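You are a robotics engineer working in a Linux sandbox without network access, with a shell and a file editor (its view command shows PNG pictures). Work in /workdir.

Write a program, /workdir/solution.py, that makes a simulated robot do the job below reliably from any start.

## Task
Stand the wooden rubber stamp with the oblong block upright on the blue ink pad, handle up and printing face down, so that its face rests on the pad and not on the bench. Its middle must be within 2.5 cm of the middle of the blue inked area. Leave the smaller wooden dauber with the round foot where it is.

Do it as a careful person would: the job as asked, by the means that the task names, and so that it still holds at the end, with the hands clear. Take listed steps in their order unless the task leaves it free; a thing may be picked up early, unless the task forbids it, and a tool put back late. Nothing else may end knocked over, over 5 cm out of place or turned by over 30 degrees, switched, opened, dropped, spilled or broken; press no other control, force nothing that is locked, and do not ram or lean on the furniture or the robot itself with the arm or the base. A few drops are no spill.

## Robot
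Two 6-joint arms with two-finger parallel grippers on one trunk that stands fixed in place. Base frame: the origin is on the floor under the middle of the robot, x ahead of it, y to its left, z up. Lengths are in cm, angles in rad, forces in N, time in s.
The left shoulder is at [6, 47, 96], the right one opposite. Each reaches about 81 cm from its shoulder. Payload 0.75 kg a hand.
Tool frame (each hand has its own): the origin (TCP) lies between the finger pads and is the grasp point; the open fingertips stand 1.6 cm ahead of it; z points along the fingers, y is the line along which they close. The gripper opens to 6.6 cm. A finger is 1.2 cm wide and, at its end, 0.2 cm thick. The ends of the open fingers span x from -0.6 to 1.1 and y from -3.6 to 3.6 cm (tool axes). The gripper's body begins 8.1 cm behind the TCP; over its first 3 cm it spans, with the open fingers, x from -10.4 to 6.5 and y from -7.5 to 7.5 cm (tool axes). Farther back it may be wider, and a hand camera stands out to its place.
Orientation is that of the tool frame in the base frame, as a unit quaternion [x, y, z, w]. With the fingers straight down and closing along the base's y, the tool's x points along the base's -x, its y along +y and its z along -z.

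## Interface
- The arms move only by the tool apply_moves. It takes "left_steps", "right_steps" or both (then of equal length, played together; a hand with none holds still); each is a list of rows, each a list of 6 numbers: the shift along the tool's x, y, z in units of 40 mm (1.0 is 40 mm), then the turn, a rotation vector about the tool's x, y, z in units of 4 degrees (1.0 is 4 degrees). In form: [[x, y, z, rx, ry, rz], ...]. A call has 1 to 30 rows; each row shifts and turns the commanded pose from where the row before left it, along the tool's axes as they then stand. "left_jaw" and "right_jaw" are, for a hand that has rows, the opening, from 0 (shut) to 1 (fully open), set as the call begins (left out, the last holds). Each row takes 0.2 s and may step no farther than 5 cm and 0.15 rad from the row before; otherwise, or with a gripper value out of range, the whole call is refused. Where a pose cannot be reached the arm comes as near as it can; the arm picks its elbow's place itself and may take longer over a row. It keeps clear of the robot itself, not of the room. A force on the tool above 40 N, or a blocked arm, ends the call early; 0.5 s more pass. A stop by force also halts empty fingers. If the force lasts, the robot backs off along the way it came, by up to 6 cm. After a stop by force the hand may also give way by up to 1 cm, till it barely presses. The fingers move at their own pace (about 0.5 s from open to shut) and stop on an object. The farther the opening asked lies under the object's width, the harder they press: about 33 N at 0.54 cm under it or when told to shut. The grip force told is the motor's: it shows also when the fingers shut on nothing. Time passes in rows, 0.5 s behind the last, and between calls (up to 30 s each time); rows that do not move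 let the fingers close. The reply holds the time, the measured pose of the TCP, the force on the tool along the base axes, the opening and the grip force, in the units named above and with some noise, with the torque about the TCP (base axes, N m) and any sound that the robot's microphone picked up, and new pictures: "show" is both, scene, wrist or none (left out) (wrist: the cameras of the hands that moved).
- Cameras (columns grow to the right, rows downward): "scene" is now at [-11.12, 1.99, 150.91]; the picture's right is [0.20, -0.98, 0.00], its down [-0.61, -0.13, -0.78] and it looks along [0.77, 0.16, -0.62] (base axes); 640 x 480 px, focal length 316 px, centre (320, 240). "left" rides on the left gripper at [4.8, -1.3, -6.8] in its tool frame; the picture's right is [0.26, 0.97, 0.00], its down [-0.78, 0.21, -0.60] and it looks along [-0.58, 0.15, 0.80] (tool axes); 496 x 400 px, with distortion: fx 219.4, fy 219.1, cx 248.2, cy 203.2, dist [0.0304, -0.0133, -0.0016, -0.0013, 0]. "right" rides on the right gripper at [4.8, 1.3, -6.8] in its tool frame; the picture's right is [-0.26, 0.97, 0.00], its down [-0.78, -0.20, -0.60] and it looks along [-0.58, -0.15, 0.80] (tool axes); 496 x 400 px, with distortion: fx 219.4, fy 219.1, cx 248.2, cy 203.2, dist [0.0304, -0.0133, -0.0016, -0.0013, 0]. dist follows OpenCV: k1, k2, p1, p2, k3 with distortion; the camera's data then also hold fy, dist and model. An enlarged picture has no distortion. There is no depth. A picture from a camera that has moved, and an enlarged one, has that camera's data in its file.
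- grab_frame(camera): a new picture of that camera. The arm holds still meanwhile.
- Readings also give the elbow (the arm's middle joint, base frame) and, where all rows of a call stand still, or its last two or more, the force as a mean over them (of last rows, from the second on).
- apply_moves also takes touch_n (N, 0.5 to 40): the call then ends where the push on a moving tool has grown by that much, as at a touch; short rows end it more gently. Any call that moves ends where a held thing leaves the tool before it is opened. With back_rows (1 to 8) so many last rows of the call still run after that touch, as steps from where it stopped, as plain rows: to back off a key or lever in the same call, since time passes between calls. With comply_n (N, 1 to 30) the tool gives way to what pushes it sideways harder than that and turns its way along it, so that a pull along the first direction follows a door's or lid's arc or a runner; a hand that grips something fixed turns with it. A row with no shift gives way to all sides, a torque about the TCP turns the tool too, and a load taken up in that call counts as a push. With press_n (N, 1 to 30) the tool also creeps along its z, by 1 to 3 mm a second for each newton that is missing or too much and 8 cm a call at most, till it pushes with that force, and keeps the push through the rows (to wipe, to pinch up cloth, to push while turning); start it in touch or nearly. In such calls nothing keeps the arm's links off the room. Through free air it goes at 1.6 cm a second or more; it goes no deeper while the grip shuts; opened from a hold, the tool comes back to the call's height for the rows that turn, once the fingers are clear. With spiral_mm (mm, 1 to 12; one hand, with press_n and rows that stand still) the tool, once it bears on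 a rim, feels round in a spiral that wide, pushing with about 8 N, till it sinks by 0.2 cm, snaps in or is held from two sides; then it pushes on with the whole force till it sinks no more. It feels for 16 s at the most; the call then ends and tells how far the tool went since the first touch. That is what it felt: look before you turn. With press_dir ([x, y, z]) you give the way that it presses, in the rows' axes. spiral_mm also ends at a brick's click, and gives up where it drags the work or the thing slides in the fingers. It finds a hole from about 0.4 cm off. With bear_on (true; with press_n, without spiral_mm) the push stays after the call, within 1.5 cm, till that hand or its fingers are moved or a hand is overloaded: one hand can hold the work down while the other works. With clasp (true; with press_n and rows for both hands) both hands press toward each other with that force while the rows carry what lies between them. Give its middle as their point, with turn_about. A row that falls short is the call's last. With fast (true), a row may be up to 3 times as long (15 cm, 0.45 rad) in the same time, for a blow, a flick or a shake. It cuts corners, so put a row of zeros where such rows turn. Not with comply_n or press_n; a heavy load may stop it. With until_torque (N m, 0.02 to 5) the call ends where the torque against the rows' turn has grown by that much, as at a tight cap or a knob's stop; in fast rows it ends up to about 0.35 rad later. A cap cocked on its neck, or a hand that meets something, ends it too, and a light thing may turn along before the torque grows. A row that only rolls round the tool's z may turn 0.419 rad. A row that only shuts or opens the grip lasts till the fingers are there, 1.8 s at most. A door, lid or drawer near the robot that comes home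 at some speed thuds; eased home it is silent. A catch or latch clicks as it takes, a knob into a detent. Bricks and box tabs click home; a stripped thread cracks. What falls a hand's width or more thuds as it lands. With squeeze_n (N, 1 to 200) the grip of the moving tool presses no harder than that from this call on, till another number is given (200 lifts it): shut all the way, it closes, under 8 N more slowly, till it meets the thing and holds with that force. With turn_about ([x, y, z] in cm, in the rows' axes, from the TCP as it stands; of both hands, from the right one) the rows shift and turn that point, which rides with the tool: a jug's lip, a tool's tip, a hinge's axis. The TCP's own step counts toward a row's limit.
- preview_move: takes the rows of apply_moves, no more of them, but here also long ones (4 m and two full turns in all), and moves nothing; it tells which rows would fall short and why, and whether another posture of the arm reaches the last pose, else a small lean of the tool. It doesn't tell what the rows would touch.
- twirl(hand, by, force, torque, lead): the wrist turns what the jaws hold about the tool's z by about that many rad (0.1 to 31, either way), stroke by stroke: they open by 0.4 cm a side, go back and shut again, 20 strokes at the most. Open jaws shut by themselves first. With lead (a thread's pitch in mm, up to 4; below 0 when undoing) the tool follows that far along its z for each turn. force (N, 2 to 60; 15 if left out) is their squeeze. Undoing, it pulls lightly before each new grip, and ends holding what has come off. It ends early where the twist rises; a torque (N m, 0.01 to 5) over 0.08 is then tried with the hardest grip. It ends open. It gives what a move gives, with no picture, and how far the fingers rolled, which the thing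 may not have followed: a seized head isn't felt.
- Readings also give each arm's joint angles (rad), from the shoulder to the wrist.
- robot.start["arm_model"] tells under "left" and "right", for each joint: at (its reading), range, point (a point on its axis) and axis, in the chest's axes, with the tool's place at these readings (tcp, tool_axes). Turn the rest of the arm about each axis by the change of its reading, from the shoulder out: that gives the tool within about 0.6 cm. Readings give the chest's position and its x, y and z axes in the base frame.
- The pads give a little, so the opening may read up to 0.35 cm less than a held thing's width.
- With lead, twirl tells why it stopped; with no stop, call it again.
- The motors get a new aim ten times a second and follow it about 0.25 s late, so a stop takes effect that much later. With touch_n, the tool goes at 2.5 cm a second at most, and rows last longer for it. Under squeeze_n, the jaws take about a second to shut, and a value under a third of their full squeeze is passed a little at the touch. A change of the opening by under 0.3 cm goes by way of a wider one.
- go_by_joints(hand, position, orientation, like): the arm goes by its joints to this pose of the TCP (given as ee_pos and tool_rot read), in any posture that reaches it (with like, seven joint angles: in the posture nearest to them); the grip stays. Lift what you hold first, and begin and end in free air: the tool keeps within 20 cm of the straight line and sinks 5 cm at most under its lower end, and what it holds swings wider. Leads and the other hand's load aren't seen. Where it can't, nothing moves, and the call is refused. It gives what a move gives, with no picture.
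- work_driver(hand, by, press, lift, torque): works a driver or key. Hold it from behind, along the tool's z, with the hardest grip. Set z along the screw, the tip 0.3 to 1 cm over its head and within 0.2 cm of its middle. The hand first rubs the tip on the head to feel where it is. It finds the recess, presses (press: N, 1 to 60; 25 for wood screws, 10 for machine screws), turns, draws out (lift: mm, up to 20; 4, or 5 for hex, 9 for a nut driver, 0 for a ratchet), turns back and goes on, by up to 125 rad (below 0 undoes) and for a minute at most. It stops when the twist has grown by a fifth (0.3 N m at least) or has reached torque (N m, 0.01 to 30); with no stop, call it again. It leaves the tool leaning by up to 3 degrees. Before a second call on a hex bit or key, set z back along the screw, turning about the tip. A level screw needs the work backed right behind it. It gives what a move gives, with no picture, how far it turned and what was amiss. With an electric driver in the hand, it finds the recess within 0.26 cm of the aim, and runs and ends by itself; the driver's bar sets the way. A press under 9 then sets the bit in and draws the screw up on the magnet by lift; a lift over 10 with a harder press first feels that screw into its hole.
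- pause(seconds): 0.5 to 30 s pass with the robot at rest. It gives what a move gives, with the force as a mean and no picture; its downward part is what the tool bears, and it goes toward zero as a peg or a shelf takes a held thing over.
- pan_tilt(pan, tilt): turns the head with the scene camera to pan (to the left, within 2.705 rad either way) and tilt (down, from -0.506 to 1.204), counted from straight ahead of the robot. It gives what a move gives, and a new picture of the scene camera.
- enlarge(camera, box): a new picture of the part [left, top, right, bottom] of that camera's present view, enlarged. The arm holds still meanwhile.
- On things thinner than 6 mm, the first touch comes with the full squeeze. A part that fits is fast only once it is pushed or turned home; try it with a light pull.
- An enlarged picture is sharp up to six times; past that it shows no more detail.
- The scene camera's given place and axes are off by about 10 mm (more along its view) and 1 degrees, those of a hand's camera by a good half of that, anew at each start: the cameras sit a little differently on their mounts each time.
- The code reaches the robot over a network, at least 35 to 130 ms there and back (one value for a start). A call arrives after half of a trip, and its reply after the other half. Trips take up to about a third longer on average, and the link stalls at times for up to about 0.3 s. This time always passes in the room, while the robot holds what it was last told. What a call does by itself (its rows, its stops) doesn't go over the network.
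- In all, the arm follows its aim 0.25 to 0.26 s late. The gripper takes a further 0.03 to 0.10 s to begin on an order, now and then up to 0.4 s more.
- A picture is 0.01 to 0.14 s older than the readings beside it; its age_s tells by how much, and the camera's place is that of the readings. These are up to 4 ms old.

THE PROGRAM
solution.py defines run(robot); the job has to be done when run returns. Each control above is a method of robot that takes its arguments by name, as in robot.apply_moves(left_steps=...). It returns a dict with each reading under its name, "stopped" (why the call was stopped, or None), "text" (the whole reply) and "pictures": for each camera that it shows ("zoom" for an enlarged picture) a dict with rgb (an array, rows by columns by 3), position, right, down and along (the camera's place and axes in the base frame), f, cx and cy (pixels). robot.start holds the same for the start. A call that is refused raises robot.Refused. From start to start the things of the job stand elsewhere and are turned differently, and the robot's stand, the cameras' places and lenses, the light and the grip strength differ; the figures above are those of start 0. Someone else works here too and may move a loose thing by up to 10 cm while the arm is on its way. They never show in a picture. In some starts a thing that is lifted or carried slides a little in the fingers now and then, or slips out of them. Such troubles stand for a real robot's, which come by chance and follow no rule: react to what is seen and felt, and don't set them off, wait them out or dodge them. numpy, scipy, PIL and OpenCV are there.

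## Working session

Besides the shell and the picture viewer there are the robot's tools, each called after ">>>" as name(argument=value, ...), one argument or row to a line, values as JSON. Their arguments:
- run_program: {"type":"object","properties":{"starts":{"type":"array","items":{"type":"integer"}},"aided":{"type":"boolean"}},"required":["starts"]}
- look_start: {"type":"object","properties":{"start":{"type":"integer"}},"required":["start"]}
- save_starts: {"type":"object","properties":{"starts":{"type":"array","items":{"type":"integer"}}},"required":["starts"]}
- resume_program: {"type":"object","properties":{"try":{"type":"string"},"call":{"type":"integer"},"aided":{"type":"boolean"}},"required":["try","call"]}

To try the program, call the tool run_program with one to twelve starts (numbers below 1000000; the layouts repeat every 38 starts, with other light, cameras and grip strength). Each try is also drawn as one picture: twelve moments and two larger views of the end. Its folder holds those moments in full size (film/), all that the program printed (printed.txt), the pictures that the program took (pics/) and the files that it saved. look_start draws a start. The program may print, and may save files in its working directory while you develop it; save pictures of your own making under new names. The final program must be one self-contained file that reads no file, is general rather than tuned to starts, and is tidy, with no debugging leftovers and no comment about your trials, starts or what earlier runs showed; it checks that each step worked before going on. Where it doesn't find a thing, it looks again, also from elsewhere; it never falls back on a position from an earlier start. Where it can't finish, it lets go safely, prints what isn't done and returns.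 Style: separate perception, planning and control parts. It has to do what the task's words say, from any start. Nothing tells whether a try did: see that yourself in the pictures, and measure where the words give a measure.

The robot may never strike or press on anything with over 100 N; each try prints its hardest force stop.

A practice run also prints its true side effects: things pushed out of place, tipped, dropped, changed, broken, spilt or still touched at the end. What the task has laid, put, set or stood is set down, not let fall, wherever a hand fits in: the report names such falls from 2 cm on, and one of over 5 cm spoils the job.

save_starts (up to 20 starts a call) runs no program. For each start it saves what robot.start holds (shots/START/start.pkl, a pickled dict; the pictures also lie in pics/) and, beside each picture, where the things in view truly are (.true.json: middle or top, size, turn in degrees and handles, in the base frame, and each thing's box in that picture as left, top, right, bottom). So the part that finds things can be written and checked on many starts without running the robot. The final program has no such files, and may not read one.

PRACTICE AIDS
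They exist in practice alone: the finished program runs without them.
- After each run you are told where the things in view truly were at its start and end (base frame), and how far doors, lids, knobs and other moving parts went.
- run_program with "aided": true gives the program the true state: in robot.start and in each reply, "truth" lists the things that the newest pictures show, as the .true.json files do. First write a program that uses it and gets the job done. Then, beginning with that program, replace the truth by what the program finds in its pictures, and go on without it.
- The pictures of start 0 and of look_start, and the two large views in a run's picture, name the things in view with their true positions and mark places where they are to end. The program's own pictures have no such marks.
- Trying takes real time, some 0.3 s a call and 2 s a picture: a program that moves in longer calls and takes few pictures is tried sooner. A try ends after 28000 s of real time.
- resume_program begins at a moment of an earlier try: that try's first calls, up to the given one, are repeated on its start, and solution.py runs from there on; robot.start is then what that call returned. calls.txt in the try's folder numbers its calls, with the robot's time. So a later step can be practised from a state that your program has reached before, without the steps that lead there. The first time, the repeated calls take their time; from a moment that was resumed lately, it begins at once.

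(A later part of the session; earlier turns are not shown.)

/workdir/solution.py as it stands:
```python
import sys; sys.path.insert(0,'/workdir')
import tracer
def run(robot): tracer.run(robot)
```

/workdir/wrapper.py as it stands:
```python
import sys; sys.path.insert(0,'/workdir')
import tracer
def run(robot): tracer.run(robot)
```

```bash
cd /workdir && ls && rm -f scramble.txt && wc -l src/*.py && cat build.sh && cat src/1_geometry.py src/2_perception.py
```

```text
__pycache__
badov.py
brief.sh
build.sh
core.py
devlib.py
fits
kin.py
mont.py
per.py
pics
res.py
runs
scramble.txt
shots
solution.py
src
start0
summ.py
tmp
tracer.py
wrapper.py
  164 src/1_geometry.py
  472 src/2_perception.py
  329 src/3_planning.py
  394 src/4_control.py
 1359 total
#!/bin/bash
# build core.py from the parts; "final" makes it solution.py, otherwise the tracing wrapper is used
cd /workdir
python - <<'PY'
import glob
open('core.py','w').write('\n\n\n'.join(open(f).read().strip('\n') for f in sorted(glob.glob('src/[0-9]_*.py')))+'\n')
PY
if [ "$1" = final ]; then cp core.py solution.py; else cp wrapper.py solution.py; fi
python -c "import core"
"""Stand the rubber stamp upright on the blue ink pad.

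Perception fits outline models of the stamp, the ink and the fingers to the pictures.
Planning picks the cheapest chain of pick-and-place legs that the arms can reach.
Control carries out one leg by sight; then the bench is looked at anew.
Lengths are in cm, angles in rad, poses are 4 x 4 matrices.
"""
import re
from contextlib import suppress
from dataclasses import dataclass
from itertools import product

import cv2
import numpy as np
from numpy.linalg import inv, norm
from scipy import ndimage
from scipy.optimize import least_squares
from scipy.spatial.transform import Rotation

# ======================================================================================
# Geometry and the shapes of things
# ======================================================================================

X, Y, Z = np.eye(3)
DEG = np.pi / 180
SIDES = {"left": 1, "right": -1}


def turn(rotvec):
    return Rotation.from_rotvec(rotvec).as_matrix()


def rotvec_of(rotation):
    return Rotation.from_matrix(rotation).as_rotvec()


def pose(rotation=np.eye(3), position=(0, 0, 0)):
    out = np.eye(4)
    out[:3, :3], out[:3, 3] = rotation, position
    return out


def shifted(frame, shift):
    return pose(frame[:3, :3], frame[:3, 3] + shift)


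def nudged(frame, shift, rotvec, pivot):
    """The frame turned about the pivot and then shifted."""
    rotation = turn(rotvec)
    return pose(rotation, pivot - rotation @ pivot + shift) @ frame


def between(start, end, share):
    rotvec = rotvec_of(end[:3, :3] @ start[:3, :3].T)
    return nudged(start, (end[:3, 3] - start[:3, 3]) * share, rotvec * share, start[:3, 3])


def waypoints(start, end, step, swing):
    """Poses on the straight way to the end, at most a step and a swing apart."""
    change = inv(start) @ end
    count = int(max(norm(change[:3, 3]) / step, norm(rotvec_of(change[:3, :3])) / swing)) + 1
    return [between(start, end, (k + 1) / count) for k in range(count)]


def placed(frame, points):
    return np.asarray(points) @ frame[:3, :3].T + frame[:3, 3]


def heading(vector):
    return np.arctan2(vector[1], vector[0])


def lean(frame):
    """Angle between the frame's z and the vertical."""
    return np.arccos(np.clip(frame[2, 2], -1, 1))


def hand_rotation(azimuth, dip):
    """Fingers toward the azimuth and dipping down, jaws level, hand camera underneath."""
    return turn(Z * azimuth) @ turn(Y * (np.pi / 2 + dip))


def box(xs, ys, zs):
    return np.array([[x, y, z] for x in xs for y in ys for z in zs], float)


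def lathed(profile):
    angles = np.arange(24) * np.pi / 12
    return np.array([[r * np.cos(a), r * np.sin(a), z] for z, r in profile for a in angles])


def rounded_slab(length, width, corner, levels):
    """Points of a slab with round corners; levels are pairs of height and inset."""
    return np.array([[sx * (length / 2 - corner + (corner - inset) * np.cos(a)),
                      sy * (width / 2 - corner + (corner - inset) * np.sin(a)), z]
                     for z, inset in levels for sx in (-1, 1) for sy in (-1, 1)
                     for a in np.linspace(0, np.pi / 2, 4)])


@dataclass
class Shape:
    """Convex parts of one colour, and patches (points, outward normal) of another."""
    parts: list
    patches: tuple = ()

    @property
    def points(self):
        return np.vstack(self.parts)


# Stamp frame: origin in the middle of the printing face, x along the block, z up the handle.
KNOB = np.array([0, 0, 6.2])
KNOB_RADIUS = 1.6
BLOCK_THICKNESS = 1.65
STAMP_MIDDLE = np.array([0, 0, 3.9])
RUBBER = box((-2.88, 2.88), (-1.3, 1.3), (0, 0.32))
BLOCK = rounded_slab(6.2, 3.2, 0.35, [(0.32, 0.15), (0.47, 0), (1.5, 0), (1.65, 0.15)])
NECK = lathed([(1.65, 0.89), (3.55, 0.72)])
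HEAD = lathed([(3.55, 0.72), (5.5, 1.48), (6.1, 1.59), (6.8, 1.5), (7.4, 0.88), (7.8, 0.02)])
LABEL = box((-2.5, 2.5), (1.6,), (0.5, 1.45))
STAMP = Shape([BLOCK, NECK, HEAD], ((LABEL, Y), (LABEL * (1, -1, 1), -Y), (RUBBER, -Z)))
STAMP_POINTS = np.vstack([RUBBER, STAMP.points])
UPRIGHT = np.eye(3)
ON_SIDE = turn(X * -89.5 * DEG)
ON_END = turn(X * -109 * DEG) @ turn(Z * np.pi / 2)

# Pad frame: origin in the middle of the ink's surface, x along it, y toward the open lid.
INK_HALF = np.array([5.0, 3.1])
INK = Shape([rounded_slab(*2 * INK_HALF, 0.2, [(0, 0)])])
CASE_HALF = np.array([5.5, 3.6])
INK_HEIGHT, RIM_HEIGHT, LID_HEIGHT = 1.4, 1.6, 0.45
CASE = box(*np.outer(CASE_HALF, (-1, 1)), (-INK_HEIGHT, RIM_HEIGHT - INK_HEIGHT))
LID_SHADE = np.array([0.645, 0.62, 0.592])
ROUGH_BENCH_HEIGHT = 85.0
CLUTTER_HEIGHT = 3.3

FULL_OPENING = 6.6


def finger_parts(opening, whole=False):
    """Convex parts of both fingers in the tool frame: their ends, or all of them."""
    tip = box((-0.28, 0.72), (0, 0.16), (1.6,))
    waist = box((-1.3, 1.36), (0.27, 1.38), (-1.4,))
    knuckle = box((-2.0, 1.8), (0.4, 2.1), (-3.2,))
    root = box((-2.7, 3.0), (0.4, 2.4), (-4.3, -5.5))
    pairs = [(tip, waist), (waist, knuckle), (knuckle, root)] if whole else [(tip, waist)]
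    return [(np.vstack(pair) + Y * opening / 2) * (1, sign, 1) for sign in (-1, 1) for pair in pairs]


def between_pads(point):
    """Whether a point in the tool frame lies well inside the outline of the finger pads."""
    behind_tips = 1.6 - point[2]
    return behind_tips > 0.5 and abs(point[0] - 0.18) < 0.1 + 0.27 * behind_tips and abs(point[1]) < 0.7


def body_points(side):
    """Outermost points of the gripper's rail, bracket and camera in the tool frame."""
    lens = -1.4 * SIDES[side] + np.array([-1.0, 1.0])
    return np.vstack([box((-3.3, 2.2), np.linspace(-7.5, 7.5, 7), (-7.2,)),
                      box((3.0,), np.linspace(-7.5, 7.5, 5), (-9.5,)),
                      box((-10.2,), (-2.2, 2.2), (-8.6,)), box((-11.0,), (-2.2, 2.2), (-11.0,)),
                      box((6.5,), lens, (-7.8,)), box((5.6,), lens, (-6.6,))])


# ======================================================================================
# Perception
# ======================================================================================

def disk(radius):
    return cv2.getStructuringElement(cv2.MORPH_ELLIPSE, (2 * int(radius) + 1,) * 2)


def grown(mask, radius):
    return cv2.dilate(mask.astype(np.uint8), disk(radius)) > 0


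def shrunk(mask, radius):
    return ~grown(~mask, radius)


def blobs(mask, least=1):
    """The connected regions of a mask with at least so many pixels, largest first."""
    _, labels, stats, _ = cv2.connectedComponentsWithStats(mask.astype(np.uint8))
    areas = stats[1:, cv2.CC_STAT_AREA]
    return [labels == k + 1 for k in np.argsort(-areas) if areas[k] >= least]


def centroid(mask):
    return np.argwhere(mask).mean(axis=0)[::-1]


def border(mask):
    contours, _ = cv2.findContours(mask.astype(np.uint8), cv2.RETR_LIST, cv2.CHAIN_APPROX_NONE)
    return np.vstack([c[:, 0] for c in contours]) if contours else np.zeros((0, 2), int)


def camera_pose(picture):
    axes = np.array([picture["right"], picture["down"], picture["along"]]).T
    return pose(turn(rotvec_of(axes)), picture["position"])


def side_by_side(left, right):
    """One picture from two enlarged halves, evenly exposed across the seam."""
    gain = np.median((left["rgb"][:, -2:] + 1.0) / (right["rgb"][:, :2] + 1.0), axis=(0, 1))
    return {**left, "rgb": np.hstack([left["rgb"], right["rgb"] * gain])}


class Lens:
    """The pinhole geometry of a picture, taken from a pose."""

    def __init__(self, picture, frame):
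        self.frame = frame
        self.size = np.array(picture["rgb"].shape[1::-1])
        self.focal = np.array([picture["f"], picture.get("fy", picture["f"])])
        self.centre = np.array([picture["cx"], picture["cy"]]) - 0.5

    def depth(self, point):
        return (point - self.frame[:3, 3]) @ self.frame[:3, 2]

    def pixels_per_cm(self, point):
        return self.focal[0] / max(self.depth(point), 1.0)

    def project(self, points):
        local = (points - self.frame[:3, 3]) @ self.frame[:3, :3]
        return local[..., :2] / np.maximum(local[..., 2:], 0.5) * self.focal + self.centre

    def ray(self, pixel):
        return self.frame[:3, :3] @ np.append((pixel - self.centre) / self.focal, 1)

    def on_level(self, pixel, height):
        ray = self.ray(pixel)
        return self.frame[:3, 3] + ray * (height - self.frame[2, 3]) / min(ray[2], -1e-3)


class View(Lens):
    """A picture, freed of distortion and colour cast, with the pixels known to be hidden."""

    def __init__(self, picture, frame, cast=None):
        super().__init__(picture, frame)
        image = np.asarray(picture["rgb"], np.float32)
        if picture.get("dist") is not None:
            matrix = np.vstack([np.c_[np.diag(self.focal), self.centre], Z])
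            maps = cv2.initUndistortRectifyMap(matrix, np.array(picture["dist"], float), None, matrix,
                                               tuple(map(int, self.size)), cv2.CV_32FC1)
            image = cv2.remap(image, *maps, cv2.INTER_LINEAR, borderMode=cv2.BORDER_REPLICATE)
        self.image = cv2.GaussianBlur(image, (0, 0), 0.9)
        self.cast = self._colour_cast() if cast is None else cast
        self.image /= self.cast
        self.hidden = np.zeros(image.shape[:2], bool)

    def _colour_cast(self):
        """The colour of the brighter half of the picture, which is taken to be grey."""
        grey = self.image.mean(axis=2)
        bright = grey >= max(np.median(grey), 1)
        return np.median(self.image[bright] / grey[bright][:, None], axis=0)

    def wood(self):
        """Bare wood, with its glints filled in."""
        red, green, blue = np.log(self.image + 6).transpose(2, 0, 1)
        warmth = red - blue
        excess = self.image[..., 0] - self.image[..., 2]
        mask = (warmth > 0.27) & (excess > 3) & (red - green > 0.31 * warmth) & (red - green < 0.7 * warmth)
        mask &= warmth > 0.55 * cv2.dilate(cv2.blur(warmth, (5, 5)), disk(7))
        mask &= shrunk(mask, 2) | (excess > 0.35 * cv2.dilate(excess, disk(3)))
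        mask = shrunk(grown(mask, 1), 1)
        for hole in blobs(ndimage.binary_fill_holes(mask) & ~mask):
            mask |= hole & (np.percentile(warmth[hole], 30) > 0.25)
        return grown(shrunk(mask, 1), 1) & ~self.hidden

    def ink(self):
        red, green, blue = np.log(self.image + 6).transpose(2, 0, 1)
        excess = self.image[..., 2] - self.image[..., 0]
        mask = (blue - red > 0.35) & (blue - green > 0.2) & (excess > 0.45 * cv2.dilate(excess, disk(3)))
        return grown(shrunk(mask & ~self.hidden, 1), 1)

    def cover(self, parts, frame):
        """The pixels that convex parts cover when they stand at the frame."""
        mask = np.zeros(self.hidden.shape, np.uint8)
        for part in parts:
            corners = np.round(self.project(placed(frame, part)) * 8).astype(np.int32)
            cv2.fillConvexPoly(mask, cv2.convexHull(corners), 1, shift=3)
        return mask > 0

    def hide(self, parts, frame, margin):
        scale = self.pixels_per_cm(frame[:3, 3])
        self.hidden |= grown(self.cover(parts, frame), min(margin * scale + 1, 30))

    def visible(self, points):
        pixels = np.rint(self.project(points)).astype(int)
        inside = np.clip(pixels, 0, self.size - 1)
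        return (pixels == inside).all(axis=1) & ~self.hidden[inside[:, 1], inside[:, 0]]

    def outline(self, mask):
        """Border pixels of the mask that are the thing's own edge."""
        usable = ~grown(self.hidden, 3)
        usable[:3] = usable[-3:] = usable[:, :3] = usable[:, -3:] = False
        pixels = border(mask)
        pixels = pixels[usable[pixels[:, 1], pixels[:, 0]]]
        return pixels[::max(1, len(pixels) // 200)].astype(float)

    def facing_patches(self, shape, frame):
        eye = placed(inv(frame), self.frame[:3, 3])
        return [points for points, normal in shape.patches if ((eye - points) @ normal).max() > 0]

    def gaps(self, shape, frame, pixels):
        """Signed distances of border pixels from the outline of the shape at the frame."""
        def outside(part):
            corners = self.project(placed(frame, part))
            hull = corners[cv2.convexHull(corners.astype(np.float32), returnPoints=False)[:, 0]]
            edges = np.roll(hull, -1, axis=0) - hull
            normals = edges[:, ::-1] * (1, -1) / (norm(edges, axis=1)[:, None] + 1e-9)
            return (pixels @ normals.T - (normals * hull).sum(axis=1)).max(axis=1)

        holes = [-outside(patch) for patch in self.facing_patches(shape, frame)]
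        return np.max([np.min([outside(part) for part in shape.parts], axis=0), *holes], axis=0) + 0.5

    def silhouette(self, shape, frame):
        """The pixels that should show the shape's colour."""
        return self.cover(shape.parts, frame) & ~self.cover(self.facing_patches(shape, frame), frame) & ~self.hidden

    def match(self, shape, frame, mask):
        """Overlap (0 to 1) between the mask and what should be seen of the shape."""
        model = self.silhouette(shape, frame)
        return (model & mask).sum() / max((model | mask).sum(), 1)


@dataclass
class Sighting:
    frame: np.ndarray
    match: float


def best(sightings):
    return max(sightings, key=lambda s: s.match, default=Sighting(np.eye(4), 0.0))


def fit_outline(view, shape, pixels, guess, spread, pivot, start=None, softness=(0.4, 0.05)):
    """The pose at which the shape's outline runs through the pixels.

    The spread tells how far it may plausibly shift and turn (about the pivot) from the guess.
    """
    change = np.zeros(6) if start is None else np.r_[start, 0, 0, 0]
    for soft in softness:
        scale = max(soft * view.pixels_per_cm(guess[:3, 3]), 1.0)

        def residuals(x):
            gaps = view.gaps(shape, nudged(guess, x[:3], x[3:], pivot), pixels) / scale
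            robust = np.sign(gaps) * np.sqrt(np.log1p(gaps ** 2) * 60 / len(pixels))
            return np.r_[robust, x / spread]

        def jacobian(x):
            here = residuals(x)
            return np.array([residuals(x + step) - here for step in np.eye(6) * 1e-4]).T / 1e-4

        change = least_squares(residuals, change, jacobian, method="lm", x_scale=[1, 1, 1, 0.2, 0.2, 0.2],
                               ftol=1e-4, max_nfev=40).x
    return nudged(guess, change[:3], change[3:], pivot)


def fit_mask(view, shape, mask, guess, spread, **options):
    pixels = view.outline(mask)
    if len(pixels) < 25:
        return Sighting(guess, 0.0)
    options.setdefault("pivot", placed(guess, shape.points.mean(axis=0)))
    frame = fit_outline(view, shape, pixels, guess, np.array(spread), **options)
    return Sighting(frame, view.match(shape, frame, mask))


def resting(rotation, spot, height):
    """The stamp so turned, with its middle over the spot and its lowest point at the height."""
    position = np.append(spot[:2] - (rotation @ STAMP_MIDDLE)[:2], height - (STAMP_POINTS @ rotation[2]).min())
    return pose(rotation, position)


def lying_yaw(stamp):
    return heading(stamp[:3, 2]) - np.pi / 2


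def nearest_rest(stamp):
    """The way of resting on a flat top that is nearest to the stamp's pose, and its yaw."""
    if lean(stamp) < 40 * DEG:
        return UPRIGHT, heading(stamp[:3, 0])
    return (ON_END if abs(stamp[2, 0]) > 0.8 else ON_SIDE), lying_yaw(stamp)


def pad_relief(pad, points, margin=0.0):
    """Height of the ink pad over the bench under each point."""
    local = (points[..., :2] - pad[:2, 3]) @ pad[:2, :2]

    def within(half, offset=0.0):
        return (np.abs(local - (0, offset)) < half).all(axis=-1)

    return np.select([within(INK_HALF + 0.2 - margin), within(CASE_HALF + margin),
                      within(CASE_HALF + margin, 2 * CASE_HALF[1])], [INK_HEIGHT, RIM_HEIGHT, LID_HEIGHT])


def candidate_spots(view, mask, height, least, most):
    """Where on the near bench the mask has regions of a fitting size (cm^2), largest first."""
    spots = []
    for blob in blobs(grown(mask, 1), 25):
        spot = view.on_level(centroid(blob), height)
        if least < blob.sum() / view.pixels_per_cm(spot) ** 2 < most and 30 < spot[0] < 88 and abs(spot[1]) < 70:
            spots.append(spot)
    return spots[:3]


def region_near(view, mask, spot, join):
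    """The region of the mask around the spot; pieces up to join cm apart belong together."""
    scale = view.pixels_per_cm(spot)
    regions = [blob & mask for blob in blobs(grown(mask, join * scale / 2))]
    regions = [region for region in regions if region.sum() > 2 * scale ** 2]
    return min(regions, key=lambda region: norm(centroid(region) - view.project(spot)), default=None)


def slid_onto(view, shape, guess, mask, height):
    """The guess, slid along the bench till its silhouette is centred on the mask."""
    model = view.silhouette(shape, guess)
    if model.any():
        guess = shifted(guess, view.on_level(centroid(mask), height) - view.on_level(centroid(model), height))
    return Sighting(guess, view.match(shape, guess, mask))


def locate_pad(view, spot):
    """The pose of the ink near the spot; its apparent size tells the height of the bench."""
    for blob in blobs(grown(view.wood(), 0.5 * view.pixels_per_cm(spot)), 1500):
        view.hidden |= ndimage.binary_fill_holes(blob)
    mask = region_near(view, view.ink(), spot, join=4.0)
    if mask is None:
        return best([])
    guesses = [slid_onto(view, INK, pose(turn(Z * yaw), spot), mask, spot[2])
               for yaw in np.arange(0, 180, 15) * DEG]
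    guesses.sort(key=lambda guess: -guess.match)
    seen = best(fit_mask(view, INK, mask, guess.frame, (3, 3, 2, 0.01, 0.01, 0.3)) for guess in guesses[:3])
    lid = [box((-4.5, 4.5), (4.5, 10.0), (-1.0,))]

    def unlike_dark_grey(frame):
        pixels = view.image[view.cover(lid, frame) & ~view.hidden]
        off = np.log((pixels + 1) / (np.percentile(view.image[..., 1], 80) * LID_SHADE + 1))
        return np.mean(np.abs(off.mean(axis=1)) + 6 * np.ptp(off, axis=1)) if len(pixels) else np.inf

    ways = [pose(turn(Z * (heading(seen.frame[:3, 0]) + flip)), seen.frame[:3, 3]) for flip in (0, np.pi)]
    return Sighting(min(ways, key=unlike_dark_grey), seen.match)


def locate_stamp(view, spot, pad):
    """The pose of the stamp near the spot, however it rests on the bench or the pad."""
    mask = region_near(view, view.wood(), spot, join=0.6)
    if mask is None:
        return best([])
    height = pad[2, 3] - INK_HEIGHT + float(pad_relief(pad, spot))
    fits = []
    for rest, span, tries in ((ON_SIDE, 360, 3), (turn(X * 15 * DEG) @ ON_SIDE, 360, 2),
                              (ON_END, 360, 2), (UPRIGHT, 180, 3)):
        guesses = [slid_onto(view, STAMP, resting(turn(Z * yaw) @ rest, spot, height), mask, height + 2)
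                   for yaw in np.arange(0, span, 15) * DEG]
        guesses.sort(key=lambda guess: -guess.match)
        fits += [fit_mask(view, STAMP, mask, guess.frame, (3, 3, 0.6, 0.15, 0.15, 0.4)) for guess in guesses[:tries]]
    seen = best(fits)
    return Sighting(grounded(seen.frame, view.frame[:3, 3], pad), seen.match)


def grounded(stamp, eye, pad):
    """The stamp, slid along the line of sight till it rests on the bench or the pad."""
    middle = placed(stamp, STAMP_MIDDLE)
    rest, yaw = nearest_rest(stamp)
    flat = turn(Z * yaw) @ rest
    stamp = min((stamp, stamp @ pose(turn(Z * np.pi))), key=lambda s: norm(s[:3, :3] - flat))
    error = rotvec_of(flat @ stamp[:3, :3].T)
    propped = rest is not UPRIGHT and pad_relief(pad, placed(stamp, STAMP_POINTS), -0.5).any()
    if norm(error) < 8 * DEG and not propped:
        stamp = nudged(stamp, 0, error, middle)
    ray = (middle - eye) / norm(middle - eye)
    slides = np.arange(-10, 10, 0.05)
    points = placed(stamp, STAMP_POINTS) + slides[:, None, None] * ray
    air = (points[..., 2] - pad_relief(pad, points, -0.2)).min(axis=1) - (pad[2, 3] - INK_HEIGHT)
    return shifted(stamp, slides[np.argmin(np.abs(air) + 0.15 * np.abs(slides))] * ray)


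def track(view, shape, mask, guess, shift, swing, **options):
    """The pose of a thing that is expected at the guess, give or take a shift and a swing."""
    middle = placed(guess, shape.points.mean(axis=0))
    scale = view.pixels_per_cm(middle)
    model = view.silhouette(shape, guess)
    nearby = ndimage.distance_transform_edt(~model) < (0.5 + shift) * scale
    stout = grown(shrunk(mask | view.hidden, 3) & mask, 6)
    regions = [blob for blob in blobs(mask & stout, 0.1 * scale ** 2) if (blob & nearby).any()]
    if not regions or not model.any():
        return Sighting(guess, 0.0)
    mask = np.any(regions, axis=0)
    offset = (view.ray(centroid(mask)) - view.ray(centroid(model))) * view.depth(middle)
    spread = (shift,) * 3 + (swing,) * 3
    return best(fit_mask(view, shape, mask, guess, spread, start=start, **options) for start in (0 * offset, offset))


def hide_case(view, pad, stamp):
    """Mask the pad's case if it stands between the camera and a part of the stamp."""
    eye = view.frame[:3, 3]
    rays = placed(inv(pad), eye + (placed(stamp, STAMP.points) - eye) * np.linspace(0, 0.9, 30)[:, None, None])
    if ((np.abs(rays[..., :2]) < CASE_HALF).all(axis=-1) & (rays[..., 2] < 0)).any():
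        view.hide([CASE], pad, 0.15)


def track_held(view, held, pinch):
    """The stamp's pose in the tool frame; it may have slid, or swung about the pinched point.

    The round knob can hide nearly all of the block, so a turn is believed only if it fits clearly better.
    """
    mask, pivot = view.wood(), placed(held, pinch)
    seen = Sighting(held, 0.0)
    for swing, angles in ((0.004, (0,)), (0.15, (0,)), (0.25, (-75, -50, -25, 25, 50, 75))):
        if seen.match < (0.97 if len(angles) == 1 else 0.9):
            other = best(track(view, STAMP, mask, nudged(held, 0, Y * angle * DEG, pivot), 0.7, swing, pivot=pivot)
                         for angle in angles)
            seen = other if other.match > seen.match + 0.015 else seen
    return seen


def calibrate_mount(views):
    """A hand camera's true pose in the tool frame, from the open fingers; None if unclear.

    The views are given in the tool frame. What is dark in all of them is finger.
    """
    view = views[0]
    grey = np.max([v.image.mean(axis=2) for v in views], axis=0)
    dark = np.percentile(grey[130:280], 75) / 3
    high, low = cv2.dilate(grey, disk(3)), cv2.erode(grey, disk(3))
    mask = (grey < dark) | ((low < dark) & (grey < (high + low) / 2))
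    mask[:100] = mask[320:] = False
    fingers = sorted(blobs(mask, 2000)[:2], key=lambda blob: centroid(blob)[0])
    if len(fingers) < 2:
        return None
    ends = []
    for finger, sign in zip(fingers, (-1, 1)):
        pixels = border(finger).astype(np.float32)
        tip, root = view.project(np.array([[0, sign * 3.3, 1.6], [0, sign * 4.0, -1.0]]))
        pixels = pixels[norm(pixels - pixels[np.argmax(pixels @ (tip - root))], axis=1) < 60]
        hull = cv2.convexHull(pixels)
        ends += [p for p in pixels[::2] if cv2.pointPolygonTest(hull, tuple(map(float, p)), True) < 3]
    shape, ends = Shape(finger_parts(FULL_OPENING)), np.array(ends, float)
    seen = fit_outline(view, shape, ends, np.eye(4), np.repeat([0.6, 0.008], 3), view.frame[:3, 3],
                       softness=(0.6, 0.12, 0.03))
    clear = len(ends) > 80 and np.abs(view.gaps(shape, seen, ends)).mean() < 0.5
    return inv(seen) @ view.frame if clear else None


class BenchMap:
    """What stands on the bench, as a grid of heights, and where its top is bare."""
    CELL = 0.25
    CORNER = np.array([30.0, -62.0])
    CELLS = (260, 500)

    def __init__(self, view, pad, stamp):
        self.level = pad[2, 3] - INK_HEIGHT
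        flat = np.moveaxis(np.indices(self.CELLS), 0, -1) * self.CELL + self.CORNER
        grid = np.dstack([flat, np.full(self.CELLS, self.level)])
        pixels = view.project(grid).astype(np.float32)

        def from_above(image):
            return cv2.remap(image.astype(np.float32), pixels, None, cv2.INTER_LINEAR)

        in_view = from_above(np.ones(view.hidden.shape)) > 0.99
        known = view.cover([CASE, CASE + 2 * CASE_HALF[1] * Y], pad) | view.cover([STAMP_POINTS], stamp)
        known = grown(from_above(known) > 0.5, 4)
        bare, top = self._bare_top(np.log(from_above(view.image) + 10), in_view)
        clutter = self._clutter(top & in_view & ~bare & ~known)
        relief = np.maximum(pad_relief(pad, grid, 0.5), CLUTTER_HEIGHT * grown(clutter, 2))
        self.heights = (self.level + relief).astype(np.float32)
        self.wide_heights = cv2.dilate(self.heights, disk(8))
        self.room = ndimage.distance_transform_edt(top & in_view & (relief == 0)) * self.CELL
        self.inland = ndimage.distance_transform_edt(top) * self.CELL

    def _bare_top(self, colour, in_view):
        """The cells that have the bench's own colour, and those behind its front edge."""
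        smooth = cv2.morphologyEx(colour, cv2.MORPH_GRADIENT, disk(1)).max(axis=2) < 0.12
        plain = blobs(shrunk(smooth & in_view, 4))
        rows, columns = np.indices(self.CELLS)
        u, v = rows / self.CELLS[0], columns / self.CELLS[1]
        terms = np.dstack([np.ones(self.CELLS), u, v, v * v])
        bare = plain[0]
        for used, tolerance in ((terms[..., :1], 0.3), (terms[..., :3], 0.22), (terms, 0.16)):
            off = colour - used @ np.linalg.lstsq(used[bare], colour[bare], rcond=None)[0]
            alike = (np.abs(off.mean(axis=2)) < tolerance) & (np.ptp(off, axis=2) < 0.12) & in_view
            bare = np.any([plain[0]] + [p for p in plain[1:4] if p.sum() > 6000 and alike[p].mean() > 0.5], axis=0)
        across = np.flatnonzero(bare.any(axis=0))
        first = bare.argmax(axis=0)[across] - 5
        along_edge = first < np.percentile(first, 20) + 10
        top = rows >= np.polyval(np.polyfit(across[along_edge], first[along_edge], 1), columns)
        return alike & top, top

    def _clutter(self, foreign):
        """Footprints of other things. A top may look like the bench, so none is shallower than wide."""
        clutter = np.zeros(self.CELLS, bool)
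        for blob in blobs(grown(shrunk(foreign, 3), 3), 200):
            front = np.flatnonzero(blob.any(axis=1))[0]
            face = blob[front:front + 14].any(axis=0)
            clutter |= blob
            clutter[front:front + face.sum(), face] |= face.sum() * self.CELL < 35
        return clutter

    def on_top(self, stamp, eye):
        """The stamp, slid up the line of sight if it would be inside another thing."""
        middle = placed(stamp, STAMP_MIDDLE)
        inside = self.at(self.heights, middle) > self.level + CLUTTER_HEIGHT - 0.1
        return shifted(stamp, (eye - middle) / (eye - middle)[2] * CLUTTER_HEIGHT * inside)

    def at(self, layer, points):
        cells = np.rint((points[..., :2] - self.CORNER) / self.CELL).astype(int)
        cells = np.clip(cells, 0, np.array(self.CELLS) - 1)
        return layer[cells[..., 0], cells[..., 1]]


def overhang(pad, stamp):
    """How far the printing face reaches beyond the ink."""
    return (np.abs(placed(inv(pad) @ stamp, RUBBER)[:, :2]) - INK_HALF).max()


@dataclass
class Scene:
    pad: np.ndarray
    stamp: np.ndarray
    bench: BenchMap

    @property
    def offset(self):
        """How far the stamp's middle is from the middle of the ink."""
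        return norm(placed(self.stamp, STAMP_MIDDLE)[:2] - self.pad[:2, 3])

    @property
    def standing(self):
        return lean(self.stamp) < 12 * DEG and self.offset < 2.1

    @property
    def done(self):
        return self.standing and self.offset < 1.7 and overhang(self.pad, self.stamp) < 0.2
```

```bash
cd /workdir && cat src/3_planning.py
```

```text
# ======================================================================================
# Planning
# ======================================================================================

UPPER_ARM, ELBOW_OFFSET = np.hypot(5.955, 30.0), np.arctan2(5.955, 30.0)
FOREARM, HAND = 30.0, 20.0
FULL_REACH = 60.1
JOINT_LOW = np.array([-1.4, -1.5, 0.0, -2.0, 0.28, -2.92])
JOINT_HIGH = np.array([1.4, 1.2, 2.6, 2.0, 2.1, 2.92])
LEAST_DIP = 22 * DEG
LEG_COST = 3.5
HEADWAY = 3.5


def shoulder(side):
    return np.array([6.0, 47.0 * SIDES[side], 96.0])


def wrist_offset(side, tools):
    return tools[..., :3, 3] - HAND * tools[..., :3, 2] - shoulder(side)


def tool_pose(side, joints):
    swivel = turn(Z * joints[0])
    upper = swivel @ turn(Y * (joints[1] + ELBOW_OFFSET))
    fore = swivel @ turn(Y * (joints[1] + joints[2] - np.pi / 2))
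    hand = fore @ turn(X * joints[3]) @ turn(Y * joints[4]) @ turn(X * joints[5]) @ turn(Y * np.pi / 2)
    return pose(hand, shoulder(side) + UPPER_ARM * upper[:, 2] + FOREARM * fore[:, 0] + HAND * hand[:, 2])


def posture(side, tools):
    """Joint angles for tool poses; a wrist beyond reach is drawn toward the shoulder."""
    wrist = wrist_offset(side, tools)
    reach = np.minimum(norm(wrist, axis=-1), FULL_REACH)
    swivel = np.arctan2(wrist[..., 1], wrist[..., 0])
    bend = np.arccos((reach ** 2 - UPPER_ARM ** 2 - FOREARM ** 2) / (2 * UPPER_ARM * FOREARM))
    upper = (np.arctan2(norm(wrist[..., :2], axis=-1), wrist[..., 2])
             - np.arctan2(FOREARM * np.sin(bend), UPPER_ARM + FOREARM * np.cos(bend)))
    pitch = upper + bend - np.pi / 2
    ahead = np.stack([np.cos(swivel) * np.cos(pitch), np.sin(swivel) * np.cos(pitch), -np.sin(pitch)], -1)
    aside = np.stack([-np.sin(swivel), np.cos(swivel), np.zeros_like(swivel)], -1)
    hand = np.stack([ahead, aside, np.cross(ahead, aside)], -2) @ tools[..., :3, :3]
    return np.stack([swivel, upper - ELBOW_OFFSET, bend + ELBOW_OFFSET,
                     np.arctan2(hand[..., 1, 2], -hand[..., 2, 2]),
                     np.arccos(np.clip(hand[..., 0, 2], -1, 1)),
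                     np.arctan2(hand[..., 0, 1], -hand[..., 0, 0])], -1)


class Slack:
    """How an arm's readings differ from where its hand is seen to be in the scene."""

    def __init__(self):
        self.rotation, self.shift = np.eye(3), np.zeros(3)
        self.doubt = 4.0

    def as_read(self, tools):
        readings = tools.copy()
        readings[..., :3, :3] = self.rotation @ tools[..., :3, :3]
        readings[..., :3, 3] += self.shift
        return readings

    def as_seen(self, reading):
        return pose(self.rotation.T @ reading[:3, :3], reading[:3, 3] - self.shift)

    def learn(self, reading, in_scene, in_tool, anchor, trust):
        """Learn from a thing that the hand sees; its anchor point is matched exactly."""
        rotation = reading[:3, :3] @ in_tool[:3, :3] @ in_scene[:3, :3].T
        self.rotation = turn(trust * rotvec_of(rotation @ self.rotation.T)) @ self.rotation
        self.shift = self.shift + placed(self.as_seen(reading) @ in_tool, anchor) - placed(in_scene, anchor)
        self.doubt = 0.3

    def borrow(self, other):
        """Most of the shift is the head's error, so the other arm's is a fair guess."""
        if self.doubt > 2.5:
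            self.shift, self.doubt = other.shift, 2.5


def hand_points(side, tools, openings):
    """Points of the fingers and of the gripper's body, for each tool pose."""
    rotations, positions = tools[..., :3, :3].swapaxes(-1, -2), tools[..., None, :3, 3]
    finger = np.unique(np.vstack(finger_parts(0, whole=True)[3:]), axis=0)
    finger = finger + np.asarray(openings)[..., None, None] * Y / 2
    fingers = np.concatenate([finger, finger * (1, -1, 1)], axis=-2)
    return fingers @ rotations + positions, body_points(side) @ rotations + positions


@dataclass
class Grasp:
    """A way to take the stamp, in the stamp's frame."""
    tool: np.ndarray  # the tool's pose as the fingers begin to close
    grip: np.ndarray  # its pose once the fingers have squared the stamp
    pinch: np.ndarray  # the point between the pads
    opening: float
    width: float
    cost: float


def columns(grasps, *names):
    return [np.array([getattr(grasp, name) for grasp in grasps]) for name in names]


def knob_grasps(stamp, step, dips, depths, openings, rolls=(0,)):
    """Grasps of the knob with jaws that close more across the handle than along it.

    A standing stamp is best taken steeply, so that the hand camera sees what is under it.
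    """
    grasps, least_dip = [], 60 if nearest_rest(stamp)[0] is UPRIGHT else 0
    for azimuth, dip, roll in product(lying_yaw(stamp) + np.arange(90, 450, step) * DEG, dips, rolls):
        rotation = stamp[:3, :3].T @ hand_rotation(azimuth, dip * DEG) @ turn(Z * roll * DEG)
        skew = np.arcsin(min(abs(rotation[2, 1]), 1)) / DEG
        awkwardness = (skew / 25) ** 2 + 8 * bool(roll) + max(least_dip - dip, 0) / 20
        for depth, opening in product(depths, openings) if skew < 50 else ():
            tool = pose(rotation, KNOB - rotation @ (0.2, 0, depth))
            cost = awkwardness + 2 * (depth - 0.3) ** 2 + 0.7 * (5.2 - opening) ** 4
            grasps.append(Grasp(tool, tool, KNOB, opening, 2 * KNOB_RADIUS, cost))
    return grasps


def block_grasps(stamp, skews, dips, rises, depths, openings):
    """Grasps of a lying stamp by one end of its block, between the face and the back."""
    grasps = []
    for end, skew, dip in product((0, 180), skews, dips) if nearest_rest(stamp)[0] is ON_SIDE else ():
        rotations = [ON_SIDE.T @ hand_rotation((end + extra) * DEG, dip * DEG) for extra in (skew, 0)]
        for rise, depth, opening in product(rises, depths, openings):
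            pinch = np.array([-2.5 * np.cos(end * DEG), -rise, BLOCK_THICKNESS / 2])
            tool, grip = (pose(rotation, pinch - rotation @ (0.1, 0, depth)) for rotation in rotations)
            cost = (skew / 22) ** 2 + max(rise, rise ** 4) + 4 * (depth - 0.4) ** 2 + (4.2 - opening)
            grasps.append(Grasp(tool, grip, pinch, opening, BLOCK_THICKNESS, cost))
    return grasps


def gap_to_stamp(side, tools, openings):
    """How far the open hand, at poses in the stamp's frame, keeps off the block and the handle."""
    points = np.concatenate(hand_points(side, tools, openings), axis=-2)
    half = np.array([3.1, 1.6, BLOCK_THICKNESS / 2])
    off_block = (np.abs(points - Z * half[2]) - half).max(axis=-1)
    off_axis = norm(points - Z * np.clip(points[..., 2:], 0, KNOB[2]), axis=-1)
    off_handle = off_axis - np.interp(points[..., 2], (3.55, 5.7), (0.8, KNOB_RADIUS))
    return np.minimum(off_block, off_handle).min(axis=-1)


@dataclass
class Placement:
    tool: np.ndarray
    on_pad: bool
    cost: float


@dataclass
class Leg:
    side: str
    grasp: Grasp
    cost: float


class Planner:
    """Rates the places where the stamp can be set down by the cost of finishing from there."""

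    def __init__(self, scene, slacks):
        self.scene, self.bench, self.slacks = scene, scene.bench, slacks
        self.goals, self.goal_costs = self._goals()
        self.relays, self.relay_costs = self._relays()

    def clearance(self, points, layer):
        return (points[..., 2] - self.bench.at(layer, points)).min(axis=-1)

    def strain(self, side, tools, openings):
        """The cost of holding the tool at these poses; infinite where it cannot be done."""
        readings = self.slacks[side].as_read(tools)
        reach = norm(wrist_offset(side, readings), axis=-1)
        near = (reach < FULL_REACH + self.slacks[side].doubt) & (tools[..., 2, 2] < -np.sin(LEAST_DIP))
        joints = posture(side, readings[near])
        margin = np.minimum(joints - JOINT_LOW, JOINT_HIGH - joints).min(axis=-1)
        fingers, body = hand_points(side, tools[near], np.broadcast_to(openings, near.shape)[near])
        tips = self.clearance(fingers, self.bench.heights)
        below = self.clearance(body, self.bench.heights)
        around = self.clearance(body, self.bench.wide_heights)
        cost = (np.interp(reach[near], (55, 58, 59.6, 60.1, 70), (0, 0.5, 1.4, 3, 35))
                + np.interp(margin, (0, 0.1), (0.5, 0)) + np.interp(tips, (-0.3, 0.1, 0.5), (10, 2, 0))
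                + np.interp(below, (0.3, 1, 2), (3, 0.8, 0)) + np.interp(around, (-2, 1), (3, 0)))
        costs = np.full(near.shape, np.inf)
        costs[near] = np.where((margin > 0) & (tips > -0.3) & (below > 0.3), cost, np.inf)
        return costs

    def _goals(self):
        pad = self.scene.pad
        shifts = [(0, 0, 0), (1.2, 0, 0), (-1.2, 0, 0), (0, 0.9, 0), (0, -0.9, 0)]
        goals = np.array([pad @ pose(turn(Z * yaw * DEG), shift) for yaw in range(0, 360, 5) for shift in shifts])
        spare = -np.array([overhang(pad, goal) for goal in goals])
        return goals, 2 * norm(goals[:, :3, 3] - pad[:3, 3], axis=1) + 2 * np.maximum(1.2 - spare, 0) ** 2

    def _relays(self):
        """Bare spots to lay the stamp down for a new grasp, rated by value iteration."""
        bench, rest = self.bench, nearest_rest(self.scene.stamp)[0]
        spots = np.array(list(product(range(45, 76, 3), range(-54, 55, 3), (0,))), float)
        room, inland = bench.at(bench.room, spots), bench.at(bench.inland, spots)
        risk = 0.4 * np.maximum(8.5 - room, 0) + 0.2 * np.maximum(10 - inland, 0)
        risk += 0.015 * norm(spots[:, :2] - self.scene.stamp[:2, 3], axis=1)
        free = (room > 6) & (inland > 7)
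        turned = [resting(turn(Z * yaw * DEG) @ rest, np.zeros(2), bench.level) for yaw in range(0, 360, 15)]
        relays = np.array([shifted(frame, spot) for spot in spots[free] for frame in turned]).reshape(-1, 4, 4)
        risk = np.repeat(risk[free], len(turned))

        dips = (38, 46, 54, 70)
        grasps = (knob_grasps(turned[0], 15, dips, (0.5,), (5.2,))
                  + block_grasps(turned[0], (-20, 0, 20), dips, (0.2,), (0.4,), (4.2,)))
        tools, grips, openings, widths, costs = columns(grasps, "tool", "grip", "opening", "width", "cost")
        take, lay, stand = [], [], []
        for side in SIDES:
            take.append(self.strain(side, relays[:, None] @ tools, openings) + costs)
            lay.append(self.strain(side, relays[:, None] @ grips, widths))
            stand.append(self.strain(side, self.goals[:, None] @ grips, widths) + self.goal_costs[:, None])
        take, lay, stand = np.hstack(take), np.hstack(lay), np.hstack(stand).min(axis=0)
        values = np.full(len(relays), np.inf)
        for _ in range(3):
            onward = np.minimum(stand, (lay + values[:, None]).min(axis=0, initial=np.inf))
            values = LEG_COST + risk + (take + onward).min(axis=1)
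        return relays[np.isfinite(values)], values[np.isfinite(values)]

    def placement(self, side, grip, width, near=None, on_pad=(True, False)):
        """The best place to set down the stamp so gripped, preferring tool poses near a given one."""
        options = []
        for kind in on_pad:
            targets, values = (self.goals, self.goal_costs) if kind else (self.relays, self.relay_costs)
            tools = targets @ grip
            costs = self.strain(side, tools, width) + values
            if near is not None:
                costs += 0.6 * np.abs(self.posture(side, tools) - self.posture(side, near)).sum(axis=1)
                costs += 0.1 * norm(tools[:, :2, 3] - near[:2, 3], axis=1)
            options += [Placement(tools[k], kind, costs[k]) for k in np.argsort(costs)[:1] if costs[k] < np.inf]
        return min(options, key=lambda option: option.cost, default=None)

    def placement_as_held(self, leg, held, near):
        """The best placement for the present hold. A stamp that has swung in the fingers may have to be
        set down askew: slightly so on the pad, or as far as need be on the bare bench."""
        swing = norm(rotvec_of(held[:3, :3] @ leg.grasp.grip[:3, :3])) / DEG
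        options = []
        for askew in (0, 7, 20, swing) if swing > 7 else (0,):
            grip = between(inv(held), leg.grasp.grip, askew / max(swing, 7))
            option = self.placement(leg.side, grip, leg.grasp.width, near, (True, False) if askew <= 7 else (False,))
            if option:
                level = self.bench.level + INK_HEIGHT * option.on_pad
                air = placed(option.tool @ held, STAMP_POINTS)[:, 2].min() - level
                options.append(Placement(shifted(option.tool, -air * Z), option.on_pad, option.cost + askew / 5))
        return min(options, key=lambda option: option.cost, default=None)

    def shoving(self, squared):
        """How much the stamp would run into higher ground if the closing fingers swung it to these poses."""
        points = STAMP_POINTS[::8]
        before = self.bench.at(self.bench.heights, placed(self.scene.stamp, points))
        after = self.bench.at(self.bench.heights, points @ squared[:, :3, :3].swapaxes(1, 2) + squared[:, None, :3, 3])
        return np.maximum(after - before, 0).mean(axis=1)

    def next_leg(self, failures=(), side_in_use=None):
        """The arm and grasp that begin the cheapest chain; grasps like failed ones cost more."""
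        stamp, dips = self.scene.stamp, (23, 26, 29, 32, 35, 38, 42, 46, 50, 55, 60, 70, 80)
        step = 10 if lean(stamp) < 40 * DEG else 5
        grasps = (knob_grasps(stamp, step, dips, (0.3, 0.5, 0.8, 1.1), (5.2, 4.3))
                  + knob_grasps(stamp, step, dips[2:8], (0.8, 1.1), (4.3, 3.8), (-30, -15, 15, 30))
                  + block_grasps(stamp, range(-45, 46, step), dips, (0.2, 0.6, 1.0, 1.3), (0.4, 0.9, 1.3), (4.2, 3.2)))
        tools, grips, openings, costs = columns(grasps, "tool", "grip", "opening", "cost")
        costs = costs + 20 * self.shoving(stamp @ tools @ inv(grips))
        choice = Leg(None, None, np.inf)
        for side in SIDES:
            takes = self.strain(side, stamp @ tools, openings) + costs + (side_in_use not in (None, side))
            takes += np.interp(gap_to_stamp(side, tools, openings), (-0.5, 0.25, 0.5), (14, 1.5, 0), left=np.inf)
            for failed in failures:
                takes += 1.5 * (failed.side == side) * np.exp(-norm(tools - failed.grasp.tool, axis=(1, 2)) ** 2)
            order = np.argsort(takes)
            _, firsts = np.unique(tools[order, :3, :3], axis=0, return_index=True)
            for k in order[np.sort(firsts)]:
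                if takes[k] >= choice.cost:
                    break
                placement = self.placement(side, grasps[k].grip, grasps[k].width)
                if placement and takes[k] + placement.cost < choice.cost:
                    choice = Leg(side, grasps[k], takes[k] + placement.cost)
        return choice if choice.grasp else None

    def posture(self, side, tools):
        return posture(side, self.slacks[side].as_read(tools))

    def pad_viewpoint(self, side, placement, view):
        """A pose near the placement, over the bench, from which the loaded hand sees most of the ink."""
        rim = placed(self.scene.pad, box(np.linspace(-1, 1, 7), np.linspace(-1, 1, 5), (0,)) * (*INK_HALF, 0))
        tools = np.array([shifted(placement.tool, turn(Z * angle * DEG) @ (radius, 0, 4.5))
                          for radius in (3, 6, 9) for angle in range(0, 360, 30)])
        seen = np.array([view.visible(placed(inv(tool), rim)).mean() for tool in tools])
        near_edge = np.maximum(6 - self.bench.at(self.bench.inland, tools[:, :3, 3]), 0)
        detour = np.abs(self.posture(side, tools) - self.posture(side, placement.tool)).sum(axis=1)
        strain = np.minimum(self.strain(side, tools, 2 * KNOB_RADIUS), 20)
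        return tools[np.argmin(0.1 * strain + 0.1 * near_edge + 0.1 * detour - seen)]

    def route(self, side, start, tool, held=None):
        """Postures from the start to the tool pose; the shoulder lifts hand and load over what is in the way."""
        def air(joints):
            frame = self.slacks[side].as_seen(tool_pose(side, joints))
            load = [] if held is None else [placed(frame @ held, STAMP_POINTS)]
            return self.clearance(np.vstack([*hand_points(side, frame, FULL_OPENING), *load]), self.bench.wide_heights)

        postures = sweep(side, start, self.posture(side, tool))
        along = np.linspace(0, 1, len(postures) + 1)[1:]
        first, last = min(air(start), HEADWAY), min(air(postures[-1]), HEADWAY)
        wanted = np.interp(along, (0, 0.2, 0.8, 1), (first, HEADWAY, HEADWAY, last))
        lifts = np.maximum(wanted - [air(joints) for joints in postures], 0)
        rows = np.arange(len(lifts))
        lifts = (lifts[:, None] - 0.8 * np.abs(rows[:, None] - rows)).max(axis=0)
        return [raised(side, joints, lift) for joints, lift in zip(postures, lifts)] + postures[-1:]

    def safe_stretch(self, side, postures):
        """The start of a route, short enough that a stamp which swings down can't drag anything far."""
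        tips = np.array([self.slacks[side].as_seen(tool_pose(side, joints))[:3, 3] for joints in postures])
        exposed = self.clearance(tips[:, None] + lathed([(-7.5, 0), (-7.0, 4)]), self.bench.wide_heights) < 0
        dragged = np.cumsum(norm(np.diff(tips[:, :2], axis=0), axis=1) * exposed[1:])
        return postures[:max(np.searchsorted(dragged, 4.0) + 1, 2)]


def raised(side, joints, height):
    """The posture with the tool lifted by the shoulder alone."""
    lever = norm((tool_pose(side, joints)[:3, 3] - shoulder(side))[:2])
    return joints - np.eye(6)[1] * height / lever


def sweep(side, start, end):
    """Postures on the way from joint angles to joint angles, easing in and out."""
    distance = norm(tool_pose(side, end)[:3, 3] - tool_pose(side, start)[:3, 3])
    count = int(max(distance / 2.2, norm(end - start) / 0.1)) + 3
    return [start + (end - start) * np.sin(share * np.pi / 2) ** 2 for share in np.linspace(0, 1, count + 1)[1:]]
```

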